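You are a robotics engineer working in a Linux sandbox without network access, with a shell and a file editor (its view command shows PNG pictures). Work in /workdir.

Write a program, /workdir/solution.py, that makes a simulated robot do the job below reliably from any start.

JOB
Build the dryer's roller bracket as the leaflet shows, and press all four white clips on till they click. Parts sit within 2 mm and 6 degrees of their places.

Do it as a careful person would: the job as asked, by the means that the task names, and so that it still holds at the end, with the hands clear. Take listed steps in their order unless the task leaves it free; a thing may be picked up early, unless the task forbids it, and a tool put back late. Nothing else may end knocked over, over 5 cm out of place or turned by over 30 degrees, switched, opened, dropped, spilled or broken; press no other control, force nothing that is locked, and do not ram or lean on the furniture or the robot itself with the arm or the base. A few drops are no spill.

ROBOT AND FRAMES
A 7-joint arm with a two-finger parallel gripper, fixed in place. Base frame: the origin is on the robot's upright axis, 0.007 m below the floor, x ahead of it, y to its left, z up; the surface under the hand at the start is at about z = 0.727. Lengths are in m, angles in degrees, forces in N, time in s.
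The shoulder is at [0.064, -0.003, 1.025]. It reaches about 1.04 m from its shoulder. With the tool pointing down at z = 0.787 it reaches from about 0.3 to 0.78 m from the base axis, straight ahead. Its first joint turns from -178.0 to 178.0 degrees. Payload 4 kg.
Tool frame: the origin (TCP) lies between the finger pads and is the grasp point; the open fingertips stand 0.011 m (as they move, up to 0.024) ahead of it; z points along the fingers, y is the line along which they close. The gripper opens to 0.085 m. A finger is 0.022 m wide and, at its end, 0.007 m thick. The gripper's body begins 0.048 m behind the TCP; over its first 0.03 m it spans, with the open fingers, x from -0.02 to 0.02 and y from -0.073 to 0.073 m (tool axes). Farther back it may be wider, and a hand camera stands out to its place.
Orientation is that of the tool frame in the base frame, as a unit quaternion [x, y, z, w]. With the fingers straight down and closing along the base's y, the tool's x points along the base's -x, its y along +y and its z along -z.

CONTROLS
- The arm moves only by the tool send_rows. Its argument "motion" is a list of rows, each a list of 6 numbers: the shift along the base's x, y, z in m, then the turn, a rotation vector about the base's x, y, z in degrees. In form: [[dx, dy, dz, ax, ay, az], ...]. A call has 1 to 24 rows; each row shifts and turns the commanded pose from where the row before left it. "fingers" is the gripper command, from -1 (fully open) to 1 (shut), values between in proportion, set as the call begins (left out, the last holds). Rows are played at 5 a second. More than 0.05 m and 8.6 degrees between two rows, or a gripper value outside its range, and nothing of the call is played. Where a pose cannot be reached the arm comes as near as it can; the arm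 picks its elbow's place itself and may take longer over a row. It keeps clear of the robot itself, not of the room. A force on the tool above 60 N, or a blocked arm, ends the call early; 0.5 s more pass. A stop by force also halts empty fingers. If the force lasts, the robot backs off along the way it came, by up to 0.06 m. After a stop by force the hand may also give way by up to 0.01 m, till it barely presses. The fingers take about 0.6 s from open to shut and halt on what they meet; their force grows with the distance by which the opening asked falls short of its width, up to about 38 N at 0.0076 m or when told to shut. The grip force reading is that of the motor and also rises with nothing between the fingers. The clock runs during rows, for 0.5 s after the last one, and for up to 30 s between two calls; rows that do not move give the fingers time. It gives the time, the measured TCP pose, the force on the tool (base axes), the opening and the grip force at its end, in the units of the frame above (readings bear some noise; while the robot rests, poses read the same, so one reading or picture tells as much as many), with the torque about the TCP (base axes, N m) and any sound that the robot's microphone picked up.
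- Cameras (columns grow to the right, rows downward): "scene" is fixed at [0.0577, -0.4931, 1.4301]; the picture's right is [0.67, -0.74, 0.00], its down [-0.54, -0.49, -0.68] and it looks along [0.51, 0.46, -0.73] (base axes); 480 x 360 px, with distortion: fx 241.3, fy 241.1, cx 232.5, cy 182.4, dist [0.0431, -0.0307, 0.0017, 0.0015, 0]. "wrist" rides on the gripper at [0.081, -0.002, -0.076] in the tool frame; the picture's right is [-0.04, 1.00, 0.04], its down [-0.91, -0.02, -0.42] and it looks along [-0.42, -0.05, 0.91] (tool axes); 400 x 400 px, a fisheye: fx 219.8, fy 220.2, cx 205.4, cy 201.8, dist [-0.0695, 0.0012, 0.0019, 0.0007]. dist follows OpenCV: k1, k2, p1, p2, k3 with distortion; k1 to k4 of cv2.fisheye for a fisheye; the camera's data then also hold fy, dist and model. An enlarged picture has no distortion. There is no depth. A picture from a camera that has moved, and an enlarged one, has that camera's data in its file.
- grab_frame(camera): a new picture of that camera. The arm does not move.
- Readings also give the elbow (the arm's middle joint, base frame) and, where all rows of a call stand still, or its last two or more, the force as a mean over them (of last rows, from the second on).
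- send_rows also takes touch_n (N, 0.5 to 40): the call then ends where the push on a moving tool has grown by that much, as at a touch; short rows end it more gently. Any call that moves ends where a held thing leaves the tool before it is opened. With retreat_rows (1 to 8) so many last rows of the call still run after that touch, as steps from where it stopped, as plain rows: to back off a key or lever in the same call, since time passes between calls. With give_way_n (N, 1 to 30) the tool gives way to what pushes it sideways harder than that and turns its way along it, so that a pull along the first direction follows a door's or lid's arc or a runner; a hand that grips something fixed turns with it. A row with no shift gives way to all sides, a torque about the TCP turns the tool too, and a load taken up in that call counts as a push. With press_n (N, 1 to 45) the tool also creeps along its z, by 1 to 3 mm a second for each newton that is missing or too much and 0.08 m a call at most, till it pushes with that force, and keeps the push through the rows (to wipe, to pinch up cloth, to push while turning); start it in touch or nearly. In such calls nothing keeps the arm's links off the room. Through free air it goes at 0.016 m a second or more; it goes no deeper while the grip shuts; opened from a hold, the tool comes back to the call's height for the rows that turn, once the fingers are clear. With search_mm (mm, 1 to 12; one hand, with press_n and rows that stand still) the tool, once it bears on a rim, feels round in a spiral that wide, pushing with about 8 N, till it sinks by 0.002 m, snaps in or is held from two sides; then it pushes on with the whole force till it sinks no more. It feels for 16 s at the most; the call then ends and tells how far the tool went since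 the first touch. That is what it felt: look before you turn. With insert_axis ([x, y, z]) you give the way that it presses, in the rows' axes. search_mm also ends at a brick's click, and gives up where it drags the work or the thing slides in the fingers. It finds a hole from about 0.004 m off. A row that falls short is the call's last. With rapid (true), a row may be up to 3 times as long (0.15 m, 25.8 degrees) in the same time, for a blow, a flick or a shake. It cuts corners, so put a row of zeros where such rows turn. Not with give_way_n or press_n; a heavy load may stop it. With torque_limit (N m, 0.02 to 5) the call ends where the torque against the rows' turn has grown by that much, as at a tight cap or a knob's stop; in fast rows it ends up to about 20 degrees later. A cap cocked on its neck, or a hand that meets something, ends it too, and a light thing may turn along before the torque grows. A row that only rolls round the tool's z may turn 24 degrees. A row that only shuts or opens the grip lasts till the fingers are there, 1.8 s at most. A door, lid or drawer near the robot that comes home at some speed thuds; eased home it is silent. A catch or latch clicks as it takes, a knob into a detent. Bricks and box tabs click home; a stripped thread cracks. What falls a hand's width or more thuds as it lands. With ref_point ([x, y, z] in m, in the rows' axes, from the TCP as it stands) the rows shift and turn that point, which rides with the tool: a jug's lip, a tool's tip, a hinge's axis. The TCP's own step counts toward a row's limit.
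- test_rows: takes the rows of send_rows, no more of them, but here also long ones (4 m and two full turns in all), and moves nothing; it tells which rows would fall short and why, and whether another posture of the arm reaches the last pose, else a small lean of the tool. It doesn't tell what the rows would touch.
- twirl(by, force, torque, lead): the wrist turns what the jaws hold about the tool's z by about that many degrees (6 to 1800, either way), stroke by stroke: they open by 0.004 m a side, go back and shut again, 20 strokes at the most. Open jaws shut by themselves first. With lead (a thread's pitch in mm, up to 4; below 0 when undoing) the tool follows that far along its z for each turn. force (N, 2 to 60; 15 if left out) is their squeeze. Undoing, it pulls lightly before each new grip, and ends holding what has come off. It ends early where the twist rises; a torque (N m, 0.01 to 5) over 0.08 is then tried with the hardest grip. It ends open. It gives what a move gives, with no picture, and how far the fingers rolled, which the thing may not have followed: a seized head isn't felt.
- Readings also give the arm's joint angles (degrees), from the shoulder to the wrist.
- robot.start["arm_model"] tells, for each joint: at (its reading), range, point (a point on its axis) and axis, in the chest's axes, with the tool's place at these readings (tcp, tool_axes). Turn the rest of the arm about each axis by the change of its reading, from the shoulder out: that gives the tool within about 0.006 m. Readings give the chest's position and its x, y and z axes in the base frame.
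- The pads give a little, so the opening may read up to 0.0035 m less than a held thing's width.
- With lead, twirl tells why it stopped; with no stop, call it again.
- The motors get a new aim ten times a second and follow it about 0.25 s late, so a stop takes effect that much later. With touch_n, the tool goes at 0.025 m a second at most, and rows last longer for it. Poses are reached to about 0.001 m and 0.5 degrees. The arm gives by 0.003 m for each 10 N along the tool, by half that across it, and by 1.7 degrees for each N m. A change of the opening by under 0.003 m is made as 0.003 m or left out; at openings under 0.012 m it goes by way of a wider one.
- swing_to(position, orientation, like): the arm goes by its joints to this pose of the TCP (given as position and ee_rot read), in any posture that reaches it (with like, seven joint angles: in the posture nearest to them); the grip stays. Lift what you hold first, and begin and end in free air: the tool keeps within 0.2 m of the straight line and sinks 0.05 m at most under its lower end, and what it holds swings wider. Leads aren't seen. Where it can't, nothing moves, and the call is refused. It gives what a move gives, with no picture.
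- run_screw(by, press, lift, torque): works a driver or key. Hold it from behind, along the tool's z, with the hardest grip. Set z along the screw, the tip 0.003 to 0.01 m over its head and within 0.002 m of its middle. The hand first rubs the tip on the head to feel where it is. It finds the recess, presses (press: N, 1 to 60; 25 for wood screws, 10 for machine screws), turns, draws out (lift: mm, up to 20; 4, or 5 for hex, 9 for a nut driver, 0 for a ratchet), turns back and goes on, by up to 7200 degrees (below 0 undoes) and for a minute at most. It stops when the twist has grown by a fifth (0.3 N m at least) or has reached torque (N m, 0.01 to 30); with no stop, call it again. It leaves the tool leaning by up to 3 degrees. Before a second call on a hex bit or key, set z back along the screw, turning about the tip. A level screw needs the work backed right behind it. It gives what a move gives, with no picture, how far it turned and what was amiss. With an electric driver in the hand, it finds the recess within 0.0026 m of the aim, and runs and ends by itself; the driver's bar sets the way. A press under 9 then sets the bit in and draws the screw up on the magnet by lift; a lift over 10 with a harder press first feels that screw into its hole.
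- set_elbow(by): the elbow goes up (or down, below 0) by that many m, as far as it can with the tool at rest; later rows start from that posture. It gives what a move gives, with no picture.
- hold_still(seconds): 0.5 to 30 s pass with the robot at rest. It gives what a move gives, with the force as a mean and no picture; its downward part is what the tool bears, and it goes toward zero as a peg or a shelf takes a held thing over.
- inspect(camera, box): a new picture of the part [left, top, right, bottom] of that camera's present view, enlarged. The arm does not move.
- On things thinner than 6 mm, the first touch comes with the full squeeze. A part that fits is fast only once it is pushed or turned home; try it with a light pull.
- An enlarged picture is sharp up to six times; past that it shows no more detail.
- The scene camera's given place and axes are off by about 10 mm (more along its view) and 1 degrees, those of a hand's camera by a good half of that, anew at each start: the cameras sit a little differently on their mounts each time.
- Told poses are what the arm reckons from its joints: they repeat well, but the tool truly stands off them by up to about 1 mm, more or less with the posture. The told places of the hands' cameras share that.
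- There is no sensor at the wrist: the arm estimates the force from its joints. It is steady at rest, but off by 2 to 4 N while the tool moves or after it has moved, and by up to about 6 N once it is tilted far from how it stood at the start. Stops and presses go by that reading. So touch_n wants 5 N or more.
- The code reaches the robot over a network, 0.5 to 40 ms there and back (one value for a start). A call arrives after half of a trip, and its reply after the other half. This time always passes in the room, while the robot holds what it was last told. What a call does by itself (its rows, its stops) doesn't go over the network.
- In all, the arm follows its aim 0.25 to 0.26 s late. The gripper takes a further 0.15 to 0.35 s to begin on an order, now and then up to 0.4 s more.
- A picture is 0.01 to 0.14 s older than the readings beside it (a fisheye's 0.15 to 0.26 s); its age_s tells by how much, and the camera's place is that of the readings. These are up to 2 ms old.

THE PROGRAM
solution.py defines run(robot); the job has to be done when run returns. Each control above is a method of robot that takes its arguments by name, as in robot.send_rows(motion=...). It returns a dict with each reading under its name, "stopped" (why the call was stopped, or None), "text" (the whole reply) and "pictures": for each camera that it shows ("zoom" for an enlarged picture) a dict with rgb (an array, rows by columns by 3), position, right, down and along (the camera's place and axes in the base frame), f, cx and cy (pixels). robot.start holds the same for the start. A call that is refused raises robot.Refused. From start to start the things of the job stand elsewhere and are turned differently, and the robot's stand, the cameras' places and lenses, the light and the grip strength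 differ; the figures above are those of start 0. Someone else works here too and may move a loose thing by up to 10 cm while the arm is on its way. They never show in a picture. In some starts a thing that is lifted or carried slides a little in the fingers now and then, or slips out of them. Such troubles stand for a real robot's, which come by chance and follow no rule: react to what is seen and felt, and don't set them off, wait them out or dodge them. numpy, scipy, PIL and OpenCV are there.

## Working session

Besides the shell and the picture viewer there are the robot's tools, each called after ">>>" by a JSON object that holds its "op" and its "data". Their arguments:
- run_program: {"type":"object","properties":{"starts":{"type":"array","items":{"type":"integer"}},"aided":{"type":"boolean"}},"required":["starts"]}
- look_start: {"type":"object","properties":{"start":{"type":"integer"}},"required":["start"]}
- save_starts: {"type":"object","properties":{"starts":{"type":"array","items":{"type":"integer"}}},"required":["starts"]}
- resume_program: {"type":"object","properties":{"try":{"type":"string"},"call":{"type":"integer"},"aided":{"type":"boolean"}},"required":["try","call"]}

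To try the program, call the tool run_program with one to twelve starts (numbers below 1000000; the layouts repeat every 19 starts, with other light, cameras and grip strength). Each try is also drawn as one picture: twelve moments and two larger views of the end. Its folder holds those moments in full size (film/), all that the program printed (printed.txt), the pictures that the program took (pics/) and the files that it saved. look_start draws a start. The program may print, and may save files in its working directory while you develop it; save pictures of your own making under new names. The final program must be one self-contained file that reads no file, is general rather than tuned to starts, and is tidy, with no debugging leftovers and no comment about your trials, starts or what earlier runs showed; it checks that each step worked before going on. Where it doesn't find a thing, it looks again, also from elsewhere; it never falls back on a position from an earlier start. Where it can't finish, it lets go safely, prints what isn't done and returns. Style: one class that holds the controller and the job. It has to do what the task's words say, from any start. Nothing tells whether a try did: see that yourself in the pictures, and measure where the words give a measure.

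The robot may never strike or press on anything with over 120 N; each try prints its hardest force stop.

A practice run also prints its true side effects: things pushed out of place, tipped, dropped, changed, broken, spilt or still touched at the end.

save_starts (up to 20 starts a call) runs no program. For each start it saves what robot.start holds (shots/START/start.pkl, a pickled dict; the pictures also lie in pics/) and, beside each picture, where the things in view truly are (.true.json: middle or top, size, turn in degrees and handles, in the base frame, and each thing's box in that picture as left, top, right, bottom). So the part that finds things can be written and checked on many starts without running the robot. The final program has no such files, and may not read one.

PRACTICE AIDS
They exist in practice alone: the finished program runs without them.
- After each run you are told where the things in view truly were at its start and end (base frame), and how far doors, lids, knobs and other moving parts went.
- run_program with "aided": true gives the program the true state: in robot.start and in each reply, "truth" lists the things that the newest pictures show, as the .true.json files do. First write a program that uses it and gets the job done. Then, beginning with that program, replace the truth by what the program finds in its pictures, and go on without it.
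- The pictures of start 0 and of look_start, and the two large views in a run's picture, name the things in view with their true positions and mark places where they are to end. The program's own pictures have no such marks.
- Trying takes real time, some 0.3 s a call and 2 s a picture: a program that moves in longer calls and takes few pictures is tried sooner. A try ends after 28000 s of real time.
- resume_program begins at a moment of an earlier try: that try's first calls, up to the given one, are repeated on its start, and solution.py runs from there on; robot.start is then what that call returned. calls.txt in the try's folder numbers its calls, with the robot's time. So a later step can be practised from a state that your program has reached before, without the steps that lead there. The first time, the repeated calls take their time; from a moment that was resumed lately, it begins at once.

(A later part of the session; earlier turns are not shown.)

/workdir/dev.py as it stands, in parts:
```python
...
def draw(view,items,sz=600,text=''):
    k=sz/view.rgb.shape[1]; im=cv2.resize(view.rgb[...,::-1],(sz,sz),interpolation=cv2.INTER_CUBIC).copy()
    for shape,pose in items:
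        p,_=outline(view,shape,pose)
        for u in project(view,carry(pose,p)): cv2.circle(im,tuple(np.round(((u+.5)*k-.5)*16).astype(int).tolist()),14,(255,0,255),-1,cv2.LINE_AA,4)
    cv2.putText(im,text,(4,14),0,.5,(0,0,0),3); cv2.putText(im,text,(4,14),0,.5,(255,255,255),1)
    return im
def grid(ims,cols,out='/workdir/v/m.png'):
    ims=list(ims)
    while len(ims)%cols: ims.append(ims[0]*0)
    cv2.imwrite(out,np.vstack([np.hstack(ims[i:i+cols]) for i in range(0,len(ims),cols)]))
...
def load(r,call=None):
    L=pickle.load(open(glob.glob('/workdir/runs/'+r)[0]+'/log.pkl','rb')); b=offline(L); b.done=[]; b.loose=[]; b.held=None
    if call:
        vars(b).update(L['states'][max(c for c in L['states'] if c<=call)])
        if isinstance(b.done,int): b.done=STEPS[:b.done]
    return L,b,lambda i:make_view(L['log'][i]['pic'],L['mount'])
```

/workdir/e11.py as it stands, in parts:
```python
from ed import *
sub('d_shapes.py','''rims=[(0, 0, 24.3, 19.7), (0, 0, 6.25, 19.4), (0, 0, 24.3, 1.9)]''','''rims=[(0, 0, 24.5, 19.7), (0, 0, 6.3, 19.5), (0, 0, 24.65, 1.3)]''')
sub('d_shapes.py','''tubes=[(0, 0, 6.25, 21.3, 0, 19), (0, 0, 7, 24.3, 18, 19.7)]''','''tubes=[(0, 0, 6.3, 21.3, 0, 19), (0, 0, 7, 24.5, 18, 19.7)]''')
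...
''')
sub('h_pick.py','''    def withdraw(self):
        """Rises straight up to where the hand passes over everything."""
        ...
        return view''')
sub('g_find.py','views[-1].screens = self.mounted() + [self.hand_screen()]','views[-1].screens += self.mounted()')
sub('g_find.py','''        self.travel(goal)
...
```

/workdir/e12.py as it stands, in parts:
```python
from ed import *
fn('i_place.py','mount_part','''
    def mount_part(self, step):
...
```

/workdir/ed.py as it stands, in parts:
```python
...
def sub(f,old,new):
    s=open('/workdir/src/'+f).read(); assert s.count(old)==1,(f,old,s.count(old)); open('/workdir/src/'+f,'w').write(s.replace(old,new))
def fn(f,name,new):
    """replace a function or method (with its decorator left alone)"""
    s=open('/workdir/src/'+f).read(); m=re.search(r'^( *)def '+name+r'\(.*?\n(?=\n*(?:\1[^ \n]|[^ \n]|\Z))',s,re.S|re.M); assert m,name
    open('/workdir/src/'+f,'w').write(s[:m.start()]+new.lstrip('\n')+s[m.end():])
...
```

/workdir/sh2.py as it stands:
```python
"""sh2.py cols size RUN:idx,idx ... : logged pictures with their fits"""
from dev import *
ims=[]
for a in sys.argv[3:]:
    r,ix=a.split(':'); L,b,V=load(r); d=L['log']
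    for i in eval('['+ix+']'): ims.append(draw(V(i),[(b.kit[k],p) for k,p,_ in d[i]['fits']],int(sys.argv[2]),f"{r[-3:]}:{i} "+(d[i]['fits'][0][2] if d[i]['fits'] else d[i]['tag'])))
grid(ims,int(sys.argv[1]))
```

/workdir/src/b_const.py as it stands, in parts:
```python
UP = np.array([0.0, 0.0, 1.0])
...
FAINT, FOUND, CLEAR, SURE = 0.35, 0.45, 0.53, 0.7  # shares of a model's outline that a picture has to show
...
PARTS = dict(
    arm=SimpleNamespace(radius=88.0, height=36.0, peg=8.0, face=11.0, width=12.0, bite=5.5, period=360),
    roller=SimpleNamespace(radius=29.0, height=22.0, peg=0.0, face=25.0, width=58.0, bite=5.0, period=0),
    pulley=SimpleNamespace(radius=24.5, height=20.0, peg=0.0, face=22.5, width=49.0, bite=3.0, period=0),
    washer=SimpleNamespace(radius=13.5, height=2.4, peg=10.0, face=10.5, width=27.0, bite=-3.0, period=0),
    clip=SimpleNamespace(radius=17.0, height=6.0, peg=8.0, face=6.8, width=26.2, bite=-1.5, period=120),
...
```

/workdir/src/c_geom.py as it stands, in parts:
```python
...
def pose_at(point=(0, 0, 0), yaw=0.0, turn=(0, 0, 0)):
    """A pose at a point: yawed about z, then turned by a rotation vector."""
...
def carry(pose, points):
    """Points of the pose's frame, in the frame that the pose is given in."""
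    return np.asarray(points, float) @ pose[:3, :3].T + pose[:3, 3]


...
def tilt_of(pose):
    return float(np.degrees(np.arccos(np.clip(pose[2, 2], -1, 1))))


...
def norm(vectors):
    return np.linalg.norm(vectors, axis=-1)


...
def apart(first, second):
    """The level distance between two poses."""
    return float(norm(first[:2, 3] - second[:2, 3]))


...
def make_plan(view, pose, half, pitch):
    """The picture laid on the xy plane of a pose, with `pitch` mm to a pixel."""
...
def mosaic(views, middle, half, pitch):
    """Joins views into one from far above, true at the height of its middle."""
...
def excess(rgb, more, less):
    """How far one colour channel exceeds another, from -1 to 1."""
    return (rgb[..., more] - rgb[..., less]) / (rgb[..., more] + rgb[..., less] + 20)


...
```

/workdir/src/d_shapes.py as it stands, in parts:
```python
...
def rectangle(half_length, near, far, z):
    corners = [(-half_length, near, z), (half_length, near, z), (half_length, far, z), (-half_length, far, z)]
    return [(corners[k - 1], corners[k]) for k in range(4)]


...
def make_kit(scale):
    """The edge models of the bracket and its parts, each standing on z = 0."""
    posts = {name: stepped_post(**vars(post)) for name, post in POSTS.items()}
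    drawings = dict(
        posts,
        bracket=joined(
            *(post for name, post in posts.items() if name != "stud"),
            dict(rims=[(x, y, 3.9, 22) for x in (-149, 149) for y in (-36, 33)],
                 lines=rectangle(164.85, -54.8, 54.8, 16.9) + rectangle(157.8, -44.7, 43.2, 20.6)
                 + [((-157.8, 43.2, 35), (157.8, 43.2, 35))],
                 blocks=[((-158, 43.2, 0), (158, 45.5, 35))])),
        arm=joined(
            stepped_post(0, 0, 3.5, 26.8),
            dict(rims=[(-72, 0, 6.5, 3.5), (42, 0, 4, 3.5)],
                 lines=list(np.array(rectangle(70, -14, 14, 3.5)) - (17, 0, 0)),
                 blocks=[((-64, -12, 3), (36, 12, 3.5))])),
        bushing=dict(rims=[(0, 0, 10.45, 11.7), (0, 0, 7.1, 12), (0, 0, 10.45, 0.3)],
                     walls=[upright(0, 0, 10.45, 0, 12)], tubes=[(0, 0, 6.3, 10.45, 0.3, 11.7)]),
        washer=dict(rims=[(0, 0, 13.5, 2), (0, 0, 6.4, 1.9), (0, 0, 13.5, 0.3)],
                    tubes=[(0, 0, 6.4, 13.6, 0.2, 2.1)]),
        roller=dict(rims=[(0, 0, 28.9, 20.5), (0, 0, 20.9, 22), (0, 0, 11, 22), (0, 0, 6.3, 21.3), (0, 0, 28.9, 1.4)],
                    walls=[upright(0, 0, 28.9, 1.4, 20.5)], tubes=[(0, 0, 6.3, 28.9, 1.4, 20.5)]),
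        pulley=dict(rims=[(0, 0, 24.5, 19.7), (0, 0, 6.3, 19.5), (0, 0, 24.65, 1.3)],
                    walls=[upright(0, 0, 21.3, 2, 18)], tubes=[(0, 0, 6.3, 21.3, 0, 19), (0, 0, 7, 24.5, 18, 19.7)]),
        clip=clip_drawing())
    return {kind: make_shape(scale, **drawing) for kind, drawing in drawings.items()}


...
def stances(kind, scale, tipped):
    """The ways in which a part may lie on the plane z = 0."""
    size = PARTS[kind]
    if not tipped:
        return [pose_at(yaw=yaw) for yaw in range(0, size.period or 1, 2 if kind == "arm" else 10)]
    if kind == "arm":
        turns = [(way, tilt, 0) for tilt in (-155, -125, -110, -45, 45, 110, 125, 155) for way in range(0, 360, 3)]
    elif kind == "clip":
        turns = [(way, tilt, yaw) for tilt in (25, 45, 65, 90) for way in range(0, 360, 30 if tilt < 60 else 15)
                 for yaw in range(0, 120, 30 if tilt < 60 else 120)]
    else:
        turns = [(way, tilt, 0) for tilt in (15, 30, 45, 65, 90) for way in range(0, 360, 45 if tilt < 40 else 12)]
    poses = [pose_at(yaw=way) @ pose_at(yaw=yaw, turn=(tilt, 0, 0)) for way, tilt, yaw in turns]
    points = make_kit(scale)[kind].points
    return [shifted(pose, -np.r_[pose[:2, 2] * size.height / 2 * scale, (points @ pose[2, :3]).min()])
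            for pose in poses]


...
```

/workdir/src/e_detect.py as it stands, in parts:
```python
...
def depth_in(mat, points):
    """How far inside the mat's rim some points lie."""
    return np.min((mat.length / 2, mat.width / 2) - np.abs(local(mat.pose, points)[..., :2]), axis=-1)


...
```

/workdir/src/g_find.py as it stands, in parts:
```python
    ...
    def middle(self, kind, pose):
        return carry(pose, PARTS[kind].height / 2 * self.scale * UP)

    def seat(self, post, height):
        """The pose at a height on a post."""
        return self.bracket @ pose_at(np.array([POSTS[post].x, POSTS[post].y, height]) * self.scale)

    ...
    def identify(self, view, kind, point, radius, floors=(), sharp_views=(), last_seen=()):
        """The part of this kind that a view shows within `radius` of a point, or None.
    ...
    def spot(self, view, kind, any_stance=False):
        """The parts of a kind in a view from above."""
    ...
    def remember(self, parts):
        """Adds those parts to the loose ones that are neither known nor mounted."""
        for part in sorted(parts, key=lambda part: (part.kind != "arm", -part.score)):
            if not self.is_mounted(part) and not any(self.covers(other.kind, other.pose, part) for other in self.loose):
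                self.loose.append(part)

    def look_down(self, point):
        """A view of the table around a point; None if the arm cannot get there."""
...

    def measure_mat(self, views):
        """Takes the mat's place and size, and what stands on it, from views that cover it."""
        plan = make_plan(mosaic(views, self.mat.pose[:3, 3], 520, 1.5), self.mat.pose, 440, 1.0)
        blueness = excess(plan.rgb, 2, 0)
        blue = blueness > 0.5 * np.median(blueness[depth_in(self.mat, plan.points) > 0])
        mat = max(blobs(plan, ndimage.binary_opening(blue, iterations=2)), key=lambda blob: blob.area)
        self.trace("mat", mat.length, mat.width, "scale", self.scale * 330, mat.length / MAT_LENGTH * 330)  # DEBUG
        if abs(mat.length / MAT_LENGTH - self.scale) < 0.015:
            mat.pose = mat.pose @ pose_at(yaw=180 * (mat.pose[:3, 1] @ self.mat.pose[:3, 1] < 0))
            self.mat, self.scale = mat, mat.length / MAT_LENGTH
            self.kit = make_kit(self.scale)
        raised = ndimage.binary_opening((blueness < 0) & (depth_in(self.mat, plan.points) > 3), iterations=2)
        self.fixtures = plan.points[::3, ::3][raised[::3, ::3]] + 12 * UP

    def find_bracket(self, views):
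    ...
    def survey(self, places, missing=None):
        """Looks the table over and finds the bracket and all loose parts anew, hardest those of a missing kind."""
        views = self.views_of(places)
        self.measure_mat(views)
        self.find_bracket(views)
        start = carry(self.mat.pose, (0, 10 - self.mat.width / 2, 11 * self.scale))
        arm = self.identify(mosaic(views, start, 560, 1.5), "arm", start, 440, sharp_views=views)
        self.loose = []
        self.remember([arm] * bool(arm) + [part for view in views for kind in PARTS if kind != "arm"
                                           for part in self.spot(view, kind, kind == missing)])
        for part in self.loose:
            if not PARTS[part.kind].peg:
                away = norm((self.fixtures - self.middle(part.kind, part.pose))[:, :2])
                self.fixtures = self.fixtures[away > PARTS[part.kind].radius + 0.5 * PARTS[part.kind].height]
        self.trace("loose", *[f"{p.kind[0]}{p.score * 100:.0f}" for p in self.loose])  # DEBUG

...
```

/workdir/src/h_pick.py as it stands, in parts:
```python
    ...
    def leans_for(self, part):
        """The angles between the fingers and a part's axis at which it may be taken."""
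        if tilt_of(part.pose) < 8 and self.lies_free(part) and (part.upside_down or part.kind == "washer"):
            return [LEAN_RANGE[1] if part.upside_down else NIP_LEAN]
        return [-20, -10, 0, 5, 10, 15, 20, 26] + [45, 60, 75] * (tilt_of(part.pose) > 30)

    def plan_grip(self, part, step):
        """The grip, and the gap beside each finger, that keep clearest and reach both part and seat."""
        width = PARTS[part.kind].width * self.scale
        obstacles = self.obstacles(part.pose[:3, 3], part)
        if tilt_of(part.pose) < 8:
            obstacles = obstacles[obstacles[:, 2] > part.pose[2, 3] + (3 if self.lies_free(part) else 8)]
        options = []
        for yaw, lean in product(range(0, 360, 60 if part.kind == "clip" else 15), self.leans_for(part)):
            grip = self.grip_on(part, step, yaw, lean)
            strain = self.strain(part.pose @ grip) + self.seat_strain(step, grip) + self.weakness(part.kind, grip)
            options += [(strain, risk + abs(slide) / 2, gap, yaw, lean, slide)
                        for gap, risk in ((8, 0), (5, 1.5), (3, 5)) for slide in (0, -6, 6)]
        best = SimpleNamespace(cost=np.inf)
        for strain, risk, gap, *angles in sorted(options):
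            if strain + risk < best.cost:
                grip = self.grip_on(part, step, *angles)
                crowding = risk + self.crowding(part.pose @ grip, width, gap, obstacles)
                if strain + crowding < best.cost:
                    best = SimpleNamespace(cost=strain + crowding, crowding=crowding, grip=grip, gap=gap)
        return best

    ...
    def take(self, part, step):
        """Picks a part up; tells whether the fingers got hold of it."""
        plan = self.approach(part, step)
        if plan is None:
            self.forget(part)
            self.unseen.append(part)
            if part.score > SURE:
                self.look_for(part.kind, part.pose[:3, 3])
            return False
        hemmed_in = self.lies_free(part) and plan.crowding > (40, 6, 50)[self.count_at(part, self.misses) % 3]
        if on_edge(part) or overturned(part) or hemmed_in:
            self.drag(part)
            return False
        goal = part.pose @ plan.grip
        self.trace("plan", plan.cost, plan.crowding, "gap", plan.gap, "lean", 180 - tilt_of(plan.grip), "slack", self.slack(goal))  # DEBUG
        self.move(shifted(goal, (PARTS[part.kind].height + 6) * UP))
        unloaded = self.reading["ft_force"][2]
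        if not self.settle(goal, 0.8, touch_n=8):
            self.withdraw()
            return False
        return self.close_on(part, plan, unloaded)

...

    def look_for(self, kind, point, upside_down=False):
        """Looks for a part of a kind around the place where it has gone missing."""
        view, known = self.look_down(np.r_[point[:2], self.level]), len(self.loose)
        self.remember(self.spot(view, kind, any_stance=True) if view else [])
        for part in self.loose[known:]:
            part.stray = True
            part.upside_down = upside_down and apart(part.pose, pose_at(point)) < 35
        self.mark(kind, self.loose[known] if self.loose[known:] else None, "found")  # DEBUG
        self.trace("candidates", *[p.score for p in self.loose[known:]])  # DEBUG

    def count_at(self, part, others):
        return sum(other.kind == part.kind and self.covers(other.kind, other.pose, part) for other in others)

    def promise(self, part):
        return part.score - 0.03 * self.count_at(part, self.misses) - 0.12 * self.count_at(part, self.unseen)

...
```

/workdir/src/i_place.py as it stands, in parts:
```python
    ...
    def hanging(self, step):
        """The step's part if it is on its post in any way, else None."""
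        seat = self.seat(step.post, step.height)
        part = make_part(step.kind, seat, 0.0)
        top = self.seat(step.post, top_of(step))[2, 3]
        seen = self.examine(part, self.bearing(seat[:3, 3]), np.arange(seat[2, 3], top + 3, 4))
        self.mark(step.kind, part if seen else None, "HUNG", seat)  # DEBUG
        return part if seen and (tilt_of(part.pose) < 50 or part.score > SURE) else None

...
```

>>> {"op": "run_program", "data": {"starts": [256,205,216,239,17,18], "aided": true}}

```text
start 256: the program ran to its end; ended at 1842 s after 868 calls; force stops 0; side effects: none; picture: runs/035_start256/film.png
truly, at the start (base frame, m): dryer roller bracket middle [0.472, -0.516, 0.764], turned -123.0 degrees; bronze bushing middle [0.519, -0.152, 0.726], turned -141.0 degrees; red fiber washer middle [0.528, -0.275, 0.742], turned 32.0 degrees; black drum roller middle [0.582, -0.086, 0.731], turned 151.0 degrees; red fiber washer middle [0.572, -0.234, 0.742], turned -115.0 degrees; bronze bushing middle [0.248, -0.362, 0.726], turned 131.0 degrees; red fiber washer middle [0.244, -0.545, 0.742], turned -168.0 degrees; black drum roller middle [0.185, -0.668, 0.742], turned -69.0 degrees; red fiber washer middle [0.199, -0.586, 0.742], turned -133.0 degrees; bronze bushing middle [0.699, -0.136, 0.726], turned 29.0 degrees; idler arm middle [0.403, -0.425, 0.756], turned -137.0 degrees; red fiber washer middle [0.481, -0.32, 0.742], turned 62.0 degrees; yellow idler pulley middle [0.3, -0.478, 0.741], turned -169.0 degrees; white retaining clip middle [0.613, -0.282, 0.742], turned -144.0 degrees; white retaining clip middle [0.247, -0.628, 0.742], turned -118.0 degrees; white retaining clip middle [0.615, -0.188, 0.742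], turned -128.0 degrees
truly, at the end (base frame, m): dryer roller bracket middle [0.472, -0.516, 0.764], turned -123.0 degrees; bronze bushing middle [0.489, -0.47, 0.757], turned -18.0 degrees; black drum roller middle [0.41, -0.611, 0.775], turned 105.0 degrees; red fiber washer middle [0.534, -0.421, 0.786], turned -154.0 degrees; black drum roller middle [0.534, -0.421, 0.775], turned 126.0 degrees; red fiber washer middle [0.39, -0.439, 0.733], turned -22.0 degrees; idler arm middle [0.461, -0.513, 0.779], turned -123.0 degrees; yellow idler pulley middle [0.453, -0.526, 0.778], turned -159.0 degrees; white retaining clip middle [0.614, -0.282, 0.742], turned -144.0 degrees; white retaining clip middle [0.247, -0.628, 0.742], turned -118.0 degrees; white retaining clip middle [0.152, -0.626, 0.742], turned -148.0 degrees; small red t-shirt middle [0.094, -0.825, 0.758], its own corners (two of the hem, then the upper outer ends) [[0.038, -0.771, 0.727], [0.084, -0.811, 0.727], [0.058, -0.918, 0.731], [0.094, -0.732, 0.726]], the middle of its top edge [0.142, -0.908, 0.727], 19% lying open
11 RuntimeError('no loose washer was found')

start 205: the program ran to its end; ended at 679 s after 269 calls; force stops 0; side effects: none; picture: runs/035_start205/film.png
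truly, at the start (base frame, m): dryer roller bracket middle [0.66, 0.017, 0.769], turned -78.0 degrees; bronze bushing middle [0.465, 0.323, 0.728], turned 128.0 degrees; red fiber washer middle [0.532, 0.245, 0.745], turned 85.0 degrees; black drum roller middle [0.62, 0.358, 0.745], turned -97.0 degrees; red fiber washer middle [0.537, 0.309, 0.745], turned -76.0 degrees; bronze bushing middle [0.547, -0.092, 0.74], turned -71.0 degrees; red fiber washer middle [0.504, -0.166, 0.745], turned 57.0 degrees; black drum roller middle [0.559, -0.295, 0.745], turned -30.0 degrees; red fiber washer middle [0.501, -0.228, 0.745], turned -83.0 degrees; bronze bushing middle [0.504, 0.452, 0.728], turned -50.0 degrees; idler arm middle [0.537, 0.022, 0.76], turned 95.0 degrees; red fiber washer middle [0.528, 0.177, 0.745], turned 100.0 degrees; yellow idler pulley middle [0.44, -0.082, 0.732], turned -132.0 degrees; white retaining clip middle [0.604, 0.302, 0.745], turned -98.0 degrees; white retaining clip middle [0.568, -0.232, 0.745], turned -94.0 degrees; white retaining clip middle [0.538, 0.375, 0.745], turned -95.0 degrees
truly, at the end (base frame, m): dryer roller bracket middle [0.66, 0.017, 0.769], turned -78.0 degrees; bronze bushing middle [0.636, 0.134, 0.761], turned 129.0 degrees; black drum roller middle [0.62, 0.358, 0.745], turned -97.0 degrees; bronze bushing middle [0.639, 0.065, 0.761], turned -45.0 degrees; red fiber washer middle [0.504, -0.166, 0.745], turned 57.0 degrees; black drum roller middle [0.559, -0.295, 0.745], turned -30.0 degrees; red fiber washer middle [0.501, -0.228, 0.745], turned -83.0 degrees; bronze bushing middle [0.684, -0.101, 0.761], turned 9.0 degrees; idler arm middle [0.746, 0.02, 0.743], turned -80.0 degrees; yellow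 idler pulley middle [0.44, -0.082, 0.732], turned -132.0 degrees; white retaining clip middle [0.568, -0.232, 0.745], turned -94.0 degrees; white retaining clip middle [0.493, -0.295, 0.745], turned -105.0 degrees; small red t-shirt middle [0.605, -0.461, 0.76], its own corners (two of the hem, then the upper outer ends) [[0.527, -0.461, 0.729], [0.588, -0.458, 0.729], [0.643, -0.554, 0.733], [0.542, -0.394, 0.728]], the middle of its top edge [0.697, -0.488, 0.729], 19% lying open
3 RuntimeError('no loose arm was found')

start 216: the program ran to its end; ended at 1828 s after 833 calls; force stops 0; side effects: dr high0 was dropped, not set down; picture: runs/035_start216/film.png
truly, at the start (base frame, m): dryer roller bracket middle [0.756, 0.134, 0.771], turned -74.0 degrees; bronze bushing middle [0.503, 0.36, 0.732], turned 156.0 degrees; red fiber washer middle [0.607, 0.326, 0.749], turned 77.0 degrees; black drum roller middle [0.686, 0.447, 0.748], turned 174.0 degrees; red fiber washer middle [0.605, 0.389, 0.749], turned 107.0 degrees; bronze bushing middle [0.694, -0.035, 0.744], turned -160.0 degrees; red fiber washer middle [0.624, -0.072, 0.749], turned -85.0 degrees; black drum roller middle [0.708, -0.245, 0.748], turned -93.0 degrees; red fiber washer middle [0.625, -0.133, 0.749], turned -86.0 degrees; bronze bushing middle [0.655, 0.545, 0.732], turned 96.0 degrees; idler arm middle [0.626, 0.128, 0.763], turned 110.0 degrees; red fiber washer middle [0.61, 0.259, 0.749], turned 75.0 degrees; yellow idler pulley middle [0.751, -0.123, 0.747], turned -159.0 degrees; white retaining clip middle [0.67, 0.387, 0.748], turned -88.0 degrees; white retaining clip middle [0.692, -0.128, 0.748], turned -86.0 degrees; white retaining clip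 middle [0.598, 0.451, 0.748], turned -73.0 degrees
truly, at the end (base frame, m): dryer roller bracket middle [0.756, 0.134, 0.771], turned -74.0 degrees; red fiber washer middle [0.661, 0.18, 0.751], turned -136.0 degrees; black drum roller middle [0.724, 0.245, 0.782], turned 87.0 degrees; red fiber washer middle [0.648, 0.212, 0.739], turned 60.0 degrees; black drum roller middle [0.788, 0.022, 0.782], turned -29.0 degrees; idler arm middle [0.746, 0.128, 0.786], turned -74.0 degrees; yellow idler pulley middle [0.751, 0.112, 0.785], turned -30.0 degrees; white retaining clip middle [0.67, 0.387, 0.748], turned -88.0 degrees; white retaining clip middle [0.692, -0.128, 0.748], turned -86.0 degrees; white retaining clip middle [0.598, 0.451, 0.748], turned -73.0 degrees; white retaining clip middle [0.626, -0.197, 0.748], turned -80.0 degrees; dryer parts board middle [0.725, 0.131, 0.74], turned -88.0 degrees
10 RuntimeError('the washer would not go on')

start 239: the program ran to its end; ended at 2954 s after 862 calls; force stops 0; side effects: dr bush1 was dropped, not set down; picture: runs/035_start239/film.png
truly, at the start (base frame, m): dryer roller bracket middle [0.699, 0.091, 0.767], turned 111.0 degrees; bronze bushing middle [0.571, 0.341, 0.739], turned -140.0 degrees; red fiber washer middle [0.517, 0.32, 0.744], turned 98.0 degrees; black drum roller middle [0.519, 0.531, 0.738], turned 66.0 degrees; red fiber washer middle [0.511, 0.383, 0.744], turned 110.0 degrees; bronze bushing middle [0.409, 0.125, 0.728], turned -56.0 degrees; red fiber washer middle [0.563, -0.086, 0.744], turned 96.0 degrees; black drum roller middle [0.506, -0.199, 0.732], turned -113.0 degrees; red fiber washer middle [0.57, -0.148, 0.744], turned 95.0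 degrees; bronze bushing middle [0.555, 0.282, 0.739], turned -122.0 degrees; idler arm middle [0.564, 0.121, 0.759], turned -84.0 degrees; red fiber washer middle [0.526, 0.251, 0.744], turned -74.0 degrees; yellow idler pulley middle [0.469, 0.041, 0.731], turned 88.0 degrees; white retaining clip middle [0.577, 0.385, 0.744], turned -92.0 degrees; white retaining clip middle [0.636, -0.138, 0.744], turned -83.0 degrees; white retaining clip middle [0.501, 0.445, 0.744], turned -73.0 degrees
truly, at the end (base frame, m): dryer roller bracket middle [0.699, 0.091, 0.767], turned 111.0 degrees; bronze bushing middle [0.657, 0.201, 0.76], turned -164.0 degrees; red fiber washer middle [0.518, 0.32, 0.744], turned 98.0 degrees; black drum roller middle [0.519, 0.531, 0.738], turned 66.0 degrees; red fiber washer middle [0.511, 0.382, 0.744], turned 110.0 degrees; bronze bushing middle [0.507, 0.066, 0.732], turned -84.0 degrees; red fiber washer middle [0.563, -0.086, 0.744], turned 96.0 degrees; black drum roller middle [0.506, -0.199, 0.732], turned -113.0 degrees; red fiber washer middle [0.571, -0.148, 0.744], turned 95.0 degrees; bronze bushing middle [0.742, -0.019, 0.76], turned 142.0 degrees; idler arm middle [0.565, 0.121, 0.759], turned -84.0 degrees; red fiber washer middle [0.526, 0.251, 0.744], turned -74.0 degrees; yellow idler pulley middle [0.466, 0.04, 0.731], turned 91.0 degrees; white retaining clip middle [0.577, 0.385, 0.744], turned -92.0 degrees; white retaining clip middle [0.636, -0.138, 0.744], turned -83.0 degrees; white retaining clip middle [0.501, 0.445, 0.744], turned -73.0 degrees
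2 RuntimeError('the bushing would not go on')

start 17: the program ran to its end; ended at 542 s after 240 calls; force stops 0; side effects: none; picture: runs/035_start17/film.png
truly, at the start (base frame, m): dryer roller bracket middle [0.717, 0.06, 0.766], turned 89.0 degrees; bronze bushing middle [0.578, 0.34, 0.739], turned 32.0 degrees; red fiber washer middle [0.604, 0.314, 0.744], turned -80.0 degrees; black drum roller middle [0.687, 0.528, 0.732], turned 106.0 degrees; red fiber washer middle [0.61, 0.374, 0.744], turned 85.0 degrees; bronze bushing middle [0.57, 0.085, 0.739], turned -177.0 degrees; red fiber washer middle [0.571, -0.082, 0.744], turned -88.0 degrees; black drum roller middle [0.635, -0.231, 0.743], turned 31.0 degrees; red fiber washer middle [0.564, -0.141, 0.744], turned -93.0 degrees; bronze bushing middle [0.463, 0.434, 0.727], turned -123.0 degrees; idler arm middle [0.602, 0.126, 0.758], turned -86.0 degrees; red fiber washer middle [0.597, 0.247, 0.744], turned -123.0 degrees; yellow idler pulley middle [0.499, 0.245, 0.731], turned 62.0 degrees; white retaining clip middle [0.673, 0.367, 0.743], turned -80.0 degrees; white retaining clip middle [0.631, -0.145, 0.743], turned -93.0 degrees; white retaining clip middle [0.611, 0.438, 0.743], turned -97.0 degrees
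truly, at the end (base frame, m): dryer roller bracket middle [0.717, 0.06, 0.766], turned 89.0 degrees; bronze bushing middle [0.714, -0.056, 0.759], turned 101.0 degrees; red fiber washer middle [0.604, 0.314, 0.744], turned -80.0 degrees; black drum roller middle [0.687, 0.528, 0.732], turned 106.0 degrees; red fiber washer middle [0.61, 0.374, 0.744], turned 85.0 degrees; bronze bushing middle [0.727, 0.01, 0.759], turned -159.0 degrees; red fiber washer middle [0.571, -0.082, 0.744], turned -88.0 degrees; black drum roller middle [0.635, -0.231, 0.743], turned 31.0 degrees; red fiber washer middle [0.564, -0.141, 0.744], turned -93.0 degrees; idler arm middle [0.69, 0.097, 0.767], turned 95.0 degrees; red fiber washer middle [0.597, 0.247, 0.744], turned -123.0 degrees; yellow idler pulley middle [0.499, 0.245, 0.731], turned 62.0 degrees; white retaining clip middle [0.673, 0.367, 0.743], turned -80.0 degrees; white retaining clip middle [0.631, -0.145, 0.743], turned -93.0 degrees; white retaining clip middle [0.611, 0.438, 0.743], turned -97.0 degrees; white retaining clip middle [0.557, -0.204, 0.743], turned -89.0 degrees
3 RuntimeError('no loose arm was found')

start 18: the program ran to its end; ended at 3901 s after 1981 calls; force stops 0; side effects: none; picture: runs/035_start18/film.png
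truly, at the start (base frame, m): dryer roller bracket middle [0.71, 0.033, 0.764], turned -93.0 degrees; bronze bushing middle [0.515, 0.222, 0.736], turned 36.0 degrees; red fiber washer middle [0.545, 0.262, 0.741], turned 61.0 degrees; black drum roller middle [0.573, 0.479, 0.729], turned 114.0 degrees; red fiber washer middle [0.544, 0.323, 0.741], turned 90.0 degrees; bronze bushing middle [0.452, 0.09, 0.724], turned 153.0 degrees; red fiber washer middle [0.54, -0.144, 0.741], turned 103.0 degrees; black drum roller middle [0.466, -0.214, 0.729], turned 33.0 degrees; red fiber washer middle [0.541, -0.205, 0.741], turned -87.0 degrees; bronze bushing middle [0.421, 0.197, 0.724], turned -76.0 degrees; idler arm middle [0.563, 0.073, 0.755], turned 86.0 degrees; red fiber washer middle [0.544, 0.194, 0.741], turned -73.0 degrees; yellow idler pulley middle [0.536, -0.067, 0.74], turned 153.0 degrees; white retaining clip middle [0.61, 0.323, 0.74], turned -68.0 degrees; white retaining clip middle [0.606, -0.204, 0.74], turned -93.0 degrees; white retaining clip middle [0.542, 0.389, 0.74], turned -108.0 degrees
truly, at the end (base frame, m): dryer roller bracket middle [0.707, 0.032, 0.764], turned -92.0 degrees; red fiber washer middle [0.702, -0.085, 0.787], turned 41.0 degrees; black drum roller middle [0.712, 0.149, 0.775], turned 74.0 degrees; bronze bushing middle [0.697, 0.083, 0.756], turned 48.0 degrees; black drum roller middle [0.702, -0.086, 0.775], turned 52.0 degrees; red fiber washer middle [0.712, 0.149, 0.787], turned 54.0 degrees; idler arm middle [0.695, 0.029, 0.779], turned -93.0 degrees; yellow idler pulley middle [0.694, 0.013, 0.778], turned -61.0 degrees; white retaining clip middle [0.609, 0.322, 0.74], turned -68.0 degrees; white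 retaining clip middle [0.726, 0.149, 0.792], turned -136.0 degrees; white retaining clip middle [0.541, 0.389, 0.74], turned -108.0 degrees; white retaining clip middle [0.703, 0.27, 0.733], turned -37.0 degrees; dryer parts board middle [0.652, 0.058, 0.732], turned -90.0 degrees
12 RuntimeError('the clip would not go on')
```

```bash
cd /workdir && python3 st.py '035_*'
```

```text
## 035_start17 5 steps; bus@92:E|cX3 bus@114:cX3ZU|c arm@160:cX3ZEF|VV :RuntimeError: no loose arm was found
## 035_start18 14 steps; bus@106:E|cX0|c was@241:cX2|(14)D|(64)D|c was@301:cX2||c was@525:cX1||D|(15)c cli@584:cX3ZEF|cPPS|cPPS|cPPS|cPPPS|cPPS|cPPPPS|cPPPPPPS|cPPS|cPS|cS|cS|cS|cS|cPS|cS|cS|cS|cPPPPPS|cPPS :RuntimeError: the clip would not go on
## 035_start205 5 steps; bus@125:EF|cX1|c arm@170:cX2|(93)H|VV :RuntimeError: no loose arm was found
## 035_start216 12 steps; bus@89:E|E|cX2|(87)cS|E|c bus@154:E|cX1|E|c was@249:cX1|(15)c was@289:cX1|D|D|DF|c was@360:cX3ZE|D|(67)D|cPZU|C rol@447:cX3ZE|(28)c pul@536:cX3ZE|(39)c was@584:cX1|D|D|D|D|DF|VD|D||D|D||D|D|D|D|D|D|D|D :RuntimeError: the washer would not go on
## 035_start239 4 steps; bus@49:(89)H|cX1|(93)D|(89)|(87)|(88)D|(89)|(86)|(87)D|(88)D|(89)|(87)D|H|(89)H|c bus@220:(87)|(88)D|(87)D|(88)D|(88)D|(88)D|(88)|(88)D|(88)D|(88)|(88)D|cX1|c bus@461:(88)D|(88)D|(88)D|(88)D|(87)D|(89)H|(88)|(88)D|(88)D|(88)D|(88)D|(88)D|(88)D|V(91)H|(91)HF|(89)H|V(89)H|V(90)H|V(90)H|V(90)H :RuntimeError: the bushing would not go on
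## 035_start256 13 steps; bus@67:cX3ZU|c bus@113:cX2||D|c was@233:cX1|C|C|c was@292:EZU|EZE|cX3ZU|EZU|EZU|EZU|HZU|EZU|HZU|EZE|c rol@417:cX2|(88)cS|c was@604:(16)H|(16)H|(16)D|D|D|D|F|D|D|(12)|D|D|(14)|D|E|VV :RuntimeError: no loose washer was found
```

```bash
cd /workdir && g(){ grep -E "^\[" runs/035_start$1/log.txt | awk -v a=$2 -v b=$3 '{c=substr($1,2)+0} c>=a&&c<=b' | grep -vE "press|turned|free|feel|lowered|====|candid" | cut -c1-100 | head -$4; echo; }; g 239 49 56 5; g 239 461 475 4; g 18 584 680 26; g 216 600 680 12; g 256 604 660 12; g 256 292 325 9;  g 205 178 196 5; g 17 170 190 6
```

```text
[49 84s p20] mat 766.75 281.95 scale 320.34 319.76
[49 84s p20] bracket [699.19  90.8  733.64] 111.25 [0.63 0.42 0.57 0.32 0.5  0.31]
[49 84s p20] loose a68 w95 w92 w89 w89 w88 p88 r87 r85 c76 b72 b71 c68 c67 c66 b65 b65
[49 84s p20] checkpoint 49
[51 119s p21] examine bushing 0.64 [714.49 -63.98 742.38] tilt 89.59

[461 1537s p102] seated bushing 0.89 [0.22 0.09 0.36] miss 0.40
[461 1537s p102] checkpoint 461
[463 1551s p103] examine bushing 0.8 [512.15  67.68 731.42] tilt 88.26
[472 1587s p104] hover bushing 0.76 [-0.06 -0.   -0.15] miss 0.03

[584 1147s p155] seated washer 0.92 [-0.29  0.17 -0.02] miss 0.12
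[584 1147s p155] checkpoint 584
[586 1150s p156] examine clip 0.74 [ 602.57 -202.77  737.04] tilt 0.18
[588 1154s p157] hover clip 0.74 [ 0.01 -0.08  0.71] miss 0.16
[588 1154s p157] plan 0.45 0.0 gap 8 lean 0.0 slack 154.91
[591 1158s p157] closed 0.24 39.5 [-0.14  0.24 -0.37] [-1.2, 1.5, 1.8]
[597 1168s p157] TESTDROP clip 3 [714.  149.5 832.8]
[603 1175s p159] seated clip 0.13 [-1.79  1.8  -0.88] miss 0.12
[605 1178s p160] examine clip NONE
[605 1178s p160] HUNG clip NONE
[607 1184s p161] found clip NONE
[609 1217s p162] examine clip 0.74 [ 532.96 -269.83  736.57] tilt 0.33
[611 1220s p163] hover clip 0.74 [0.   0.03 0.48] miss 0.00
[611 1220s p163] plan 0.44 0.0 gap 8 lean 0.0 slack 189.26
[616 1227s p163] closed -0.16 35.8 [ 0.09 -0.15 -0.27] [-0.1, 1.7, 1.5]
[622 1236s p165] post first shaft 0.45 [-0.03  0.11 -0.61] miss 0.05
[624 1238s p166] held clip 0.66 [-0.32  0.04  0.01] [-0.   0.   0.4]
[631 1246s p168] post first shaft 0.4 [ 0.09 -0.57  1.58] miss 0.61
[633 1248s p169] held clip 0.68 [0.1  0.04 0.  ] [ 0.  0. -0.]
[646 1272s p171] post first shaft 0.4 [ 0.71  0.26 -1.42] miss 1.28
[650 1277s p173] post first shaft 0.32 [-0.23  0.03 -1.1 ] miss 0.75
[670 1304s p183] bracket [709.67  34.14 729.79] -92.91 [0.42 0.56 0.42 0.55 0.38 0.51]
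[674 1316s p185] post first shaft 0.37 [ 0.63 -0.05  0.27] miss 0.30
[676 1318s p186] held clip 0.62 [-0.26 -0.35  0.  ] [ 0.  -0.  -0.2]

[601 1246s p169] examine washer 0.99 [674.92 163.26 737.94] tilt 0.04
[603 1249s p170] hover washer 0.98 [ 0.09 -0.16 -1.86] miss 0.35
[603 1249s p170] DRAG washer [675.05 163.13 737.98] [-0. -1.  0.]
[609 1261s p171] found washer 0.91 [674.5  164.67 738.1 ] tilt 0.2
[611 1271s p172] examine washer 0.99 [674.42 164.62 737.67] tilt 0.03
[613 1275s p173] hover washer 0.99 [ 0.07 -0.15 -0.68] miss 0.34
[613 1275s p173] DRAG washer [674.53 164.49 738.88] [-0. -1.  0.]
[619 1287s p174] found washer 0.92 [674.35 166.09 737.97] tilt 0.24
[621 1297s p175] examine washer 0.99 [674.69 166.14 737.72] tilt 0.08
[623 1301s p176] hover washer 0.97 [ 0.08 -0.2   0.48] miss 0.43
[623 1301s p176] DRAG washer [674.72 165.93 740.1 ] [-0. -1.  0.]
[633 1319s p177] found washer 0.91 [673.79 172.74 738.02] tilt 0.14

[604 1084s p177] seated washer 0.77 [-0.9 -0.2 -0.5] miss 0.24
[604 1084s p177] checkpoint 604
[606 1089s p178] examine washer 0.84 [ 385.67 -446.81  735.79] tilt 16.48
[612 1113s p179] hover washer 0.28 [ 0.02  0.25 -0.54] miss 0.47
[614 1117s p180] found washer 0.74 [ 385.95 -447.36  731.63] tilt 0.16
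[616 1130s p181] examine washer 0.84 [ 386.09 -446.88  736.01] tilt 16.08
[619 1148s p182] hover washer 0.31 [ 0.03  0.1  -1.37] miss 0.09
[625 1159s p183] found washer 0.76 [ 385.99 -447.39  731.86] tilt 0.19
[627 1171s p184] examine washer 0.79 [ 385.78 -446.97  736.09] tilt 16.31
[632 1190s p185] hover washer 0.83 [ 0.04 -0.12  0.13] miss 0.24
[632 1190s p185] DRAG washer [ 386.18 -446.76  741.88] [ 0.5  -0.87  0.  ]
[642 1212s p186] found washer 0.97 [ 389.41 -441.48  730.46] tilt 0.05

[292 540s p81] seated washer 0.71 [ 0.23 -0.15 -0.3 ] miss 0.22
[292 540s p81] checkpoint 292
[294 555s p82] examine washer NONE
[298 560s p84] seated washer 0.38 [-1.2  -0.69 -5.2 ] miss 0.66
[300 564s p85] examine washer 0.46 [ 453.19 -525.59  769.63] tilt 0.25
[300 564s p85] HUNG washer 0.46 [ 0.53 -0.37  4.1 ] [  0.3   0.2 123. ]
[302 569s p86] examine washer NONE
[306 574s p88] seated washer 0.39 [ 0.79 -0.67 -6.57] miss 0.49
[308 576s p89] examine washer NONE

[183 401s p53] TESTDROP arm 2 [722.3 -16.2 846.3]
[189 412s p54] found arm 0.74 [776.72   3.53 739.73] tilt 98.7
[191 444s p55] examine arm 0.7 [776.84   3.44 739.58] tilt 93.04
[194 475s p56] hover arm 0.17 [ -0.59  -0.19 -11.83] miss 0.13

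[170 322s p49] closed -0.11 39.8 [ 0.02  0.04 -0.08] [0.7, -1.2, -0.2]
[176 334s p49] TESTDROP arm 3 [729.1  77.8 820.4]
[182 341s p51] seated arm 0.11 [-6.7  -3.1   0.62] miss 0.35
[184 345s p52] examine arm NONE
[184 345s p52] HUNG arm NONE
[186 377s p53] found arm NONE
```

```bash
cd /workdir && python3 sh2.py 5 320 035_start239:21,103,104 035_start18:160,161,165 035_start216:169,171 035_start256:178,180,85 035_start205:54,56 035_start17:52,53
```

```text
(no output)
```

View /workdir/v/m.png

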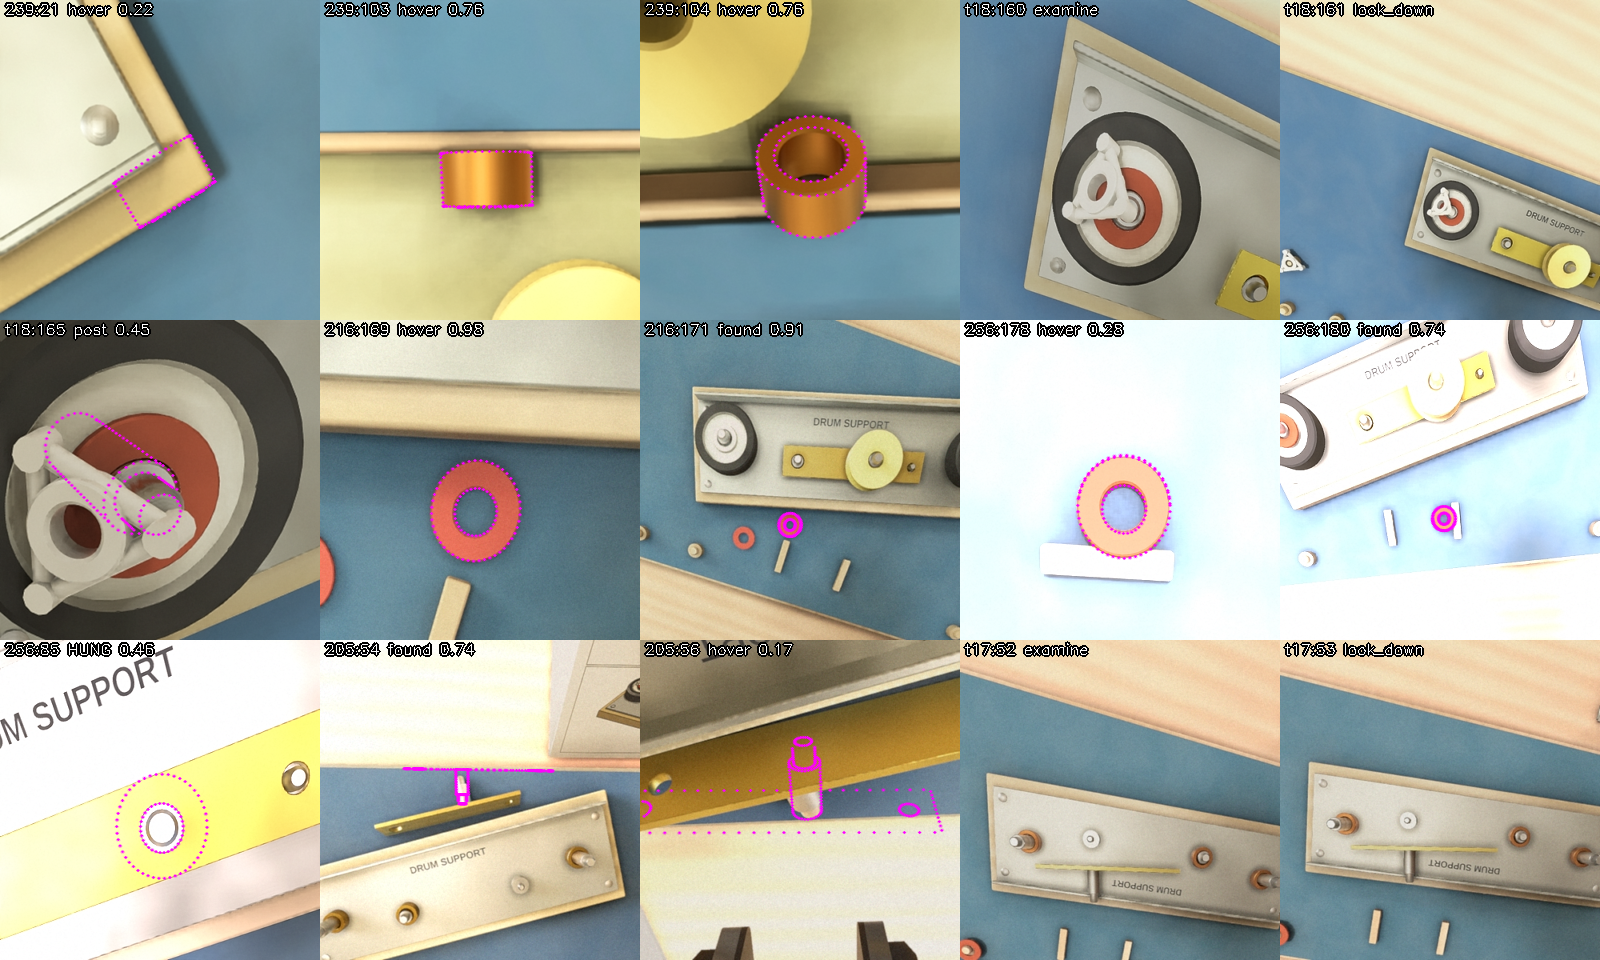

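```bash
cd /workdir && python3 - <<'E'
from ed import *
sub('g_find.py','''        """Takes the mat's place and size, and what stands on it, from views that cover it."""
        plan = make_plan(mosaic(views, self.mat.pose[:3, 3], 520, 1.5), self.mat.pose, 440, 1.0)
''','''        """Takes the mat's place and size from a plan that covers it."""
''')
sub('g_find.py','def measure_mat(self, views):','def measure_mat(self, plan):')
sub('g_find.py','''        raised = ndimage.binary_opening((blueness < 0) & (depth_in(self.mat, plan.points) > 3), iterations=2)
        self.fixtures = plan.points[::3, ::3][raised[::3, ::3]] + 12 * UP
''','''
    def map_fixtures(self, plan, middle, radius):
        """Notes anew what stands on the mat round a point, other than the parts that lie free."""
        raised = (excess(plan.rgb, 2, 0) < 0) & (depth_in(self.mat, plan.points) > 3) & plan.valid
        points = plan.points[::3, ::3][ndimage.binary_opening(raised, iterations=2)[::3, ::3]] + 12 * UP
        for part in filter(self.lies_free, self.loose):
            edges = carry(part.pose, self.kit[part.kind].points)
            away = norm((points[:, None] - edges)[..., :2]).min(axis=1)
            points = points[away > 4 + 0.4 * (edges[:, 2].max() - self.level)]
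        self.fixtures = np.vstack([self.fixtures[norm((self.fixtures - middle)[:, :2]) > radius],
                                   points[norm((points - middle)[:, :2]) <= radius]])
''')
sub('g_find.py','''        self.measure_mat(views)
''','''        plan = make_plan(mosaic(views, self.mat.pose[:3, 3], 520, 1.5), self.mat.pose, 440, 1.0)
        self.measure_mat(plan)
''')
sub('g_find.py','''        for part in self.loose:
            if not PARTS[part.kind].peg:
                away = norm((self.fixtures - self.middle(part.kind, part.pose))[:, :2])
                self.fixtures = self.fixtures[away > PARTS[part.kind].radius + 0.5 * PARTS[part.kind].height]
''','''        self.map_fixtures(plan, self.mat.pose[:3, 3], np.inf)
''')
fn('h_pick.py','look_for','''
    def look_for(self, kind, point, upside_down=False):
        """Looks for a part of a kind around the place where it has gone missing."""
        place, known = pose_at((*point[:2], self.level)), len(self.loose)
        view = self.look_down(place[:3, 3])
        if view is None:
            return
        self.remember(self.spot(view, kind, any_stance=True))
        self.map_fixtures(make_plan(view, place, 125, 1.0), place[:3, 3], 120)
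        for part in self.loose[known:]:
            part.stray = True
            part.upside_down = upside_down and apart(part.pose, place) < 35
        self.mark(kind, self.loose[known] if self.loose[known:] else None, "found")  # DEBUG
        self.trace("candidates", *[p.score for p in self.loose[known:]])  # DEBUG
''')
sub('h_pick.py','[45, 60, 75] * (tilt_of(part.pose) > 30)','[45, 60, 75, 90] * (tilt_of(part.pose) > 30)')
sub('h_pick.py','for slide in (0, -6, 6)]','for slide in (0, -8, 8)]')
sub('i_place.py','return part if seen and (tilt_of(part.pose) < 50 or part.score > SURE) else None','return part if seen and self.promise(part) > (FOUND if tilt_of(part.pose) < 50 else SURE) else None')
sub('d_shapes.py','for tilt in (-155, -125, -110, -45, 45, 110, 125, 155) for way in range(0, 360, 3)]','for tilt in (-155, -125, -110, -92, -45, 45, 92, 110, 125, 155)\n                 for way in range(0, 360, 3)]')
sub('d_shapes.py','''                 lines=list(np.array(rectangle(70, -14, 14, 3.5)) - (17, 0, 0)),
                 blocks=[((-64, -12, 3), (36, 12, 3.5))])),''','''                 lines=list(np.array(rectangle(70, -14, 14, 3.5) + rectangle(70, -14, 14, 0)) - (17, 0, 0)),
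                 blocks=[((-87, -14, 0), (53, 14, 3.5))])),''')
sub('d_shapes.py','dict(rims=[(-72, 0, 6.5, 3.5), (42, 0, 4, 3.5)],','dict(rims=[(x, 0, radius, z) for x, radius in ((-72, 6.5), (42, 4)) for z in (0, 3.5)],')
E
cat > t1.py <<'E'
from dev import *
from multiprocessing import Pool
def f(a):
    r,c,i,kind=a
    L,b,V=load(r,c); b.misses=[]; v=V(i); t=time.time()
    if kind=='clip' and i==160:
        s=b.seat('first shaft',60.7); ps=[p for p in [b.identify(v,kind,b.middle(kind,s),20,[s[2,3],*np.arange(s[2,3],s[2,3]+12,4)])] if p]
    else: ps=b.spot(v,kind,True)
    print(r,i,[(round(p.score,2),round(tilt_of(p.pose)),round(p.weakest,2),round(p.pose[2,3]-b.level)) for p in ps],round(time.time()-t,1))
    return draw(v,[(b.kit[kind],p.pose) for p in ps],320)
cv2.setNumThreads(1)
grid(Pool(4).map(f,(('024_start205',240,70,'arm'),('024_start216',180,54,'arm'),('024_start18',210,69,'arm'),('035_start205',180,54,'arm'),('035_start205',180,55,'arm'),('035_start17',170,53,'arm'),('035_start18',590,160,'clip'),('035_start18',590,161,'clip'))),4)
E
nproc; python3 t1.py
```

```text
2
```

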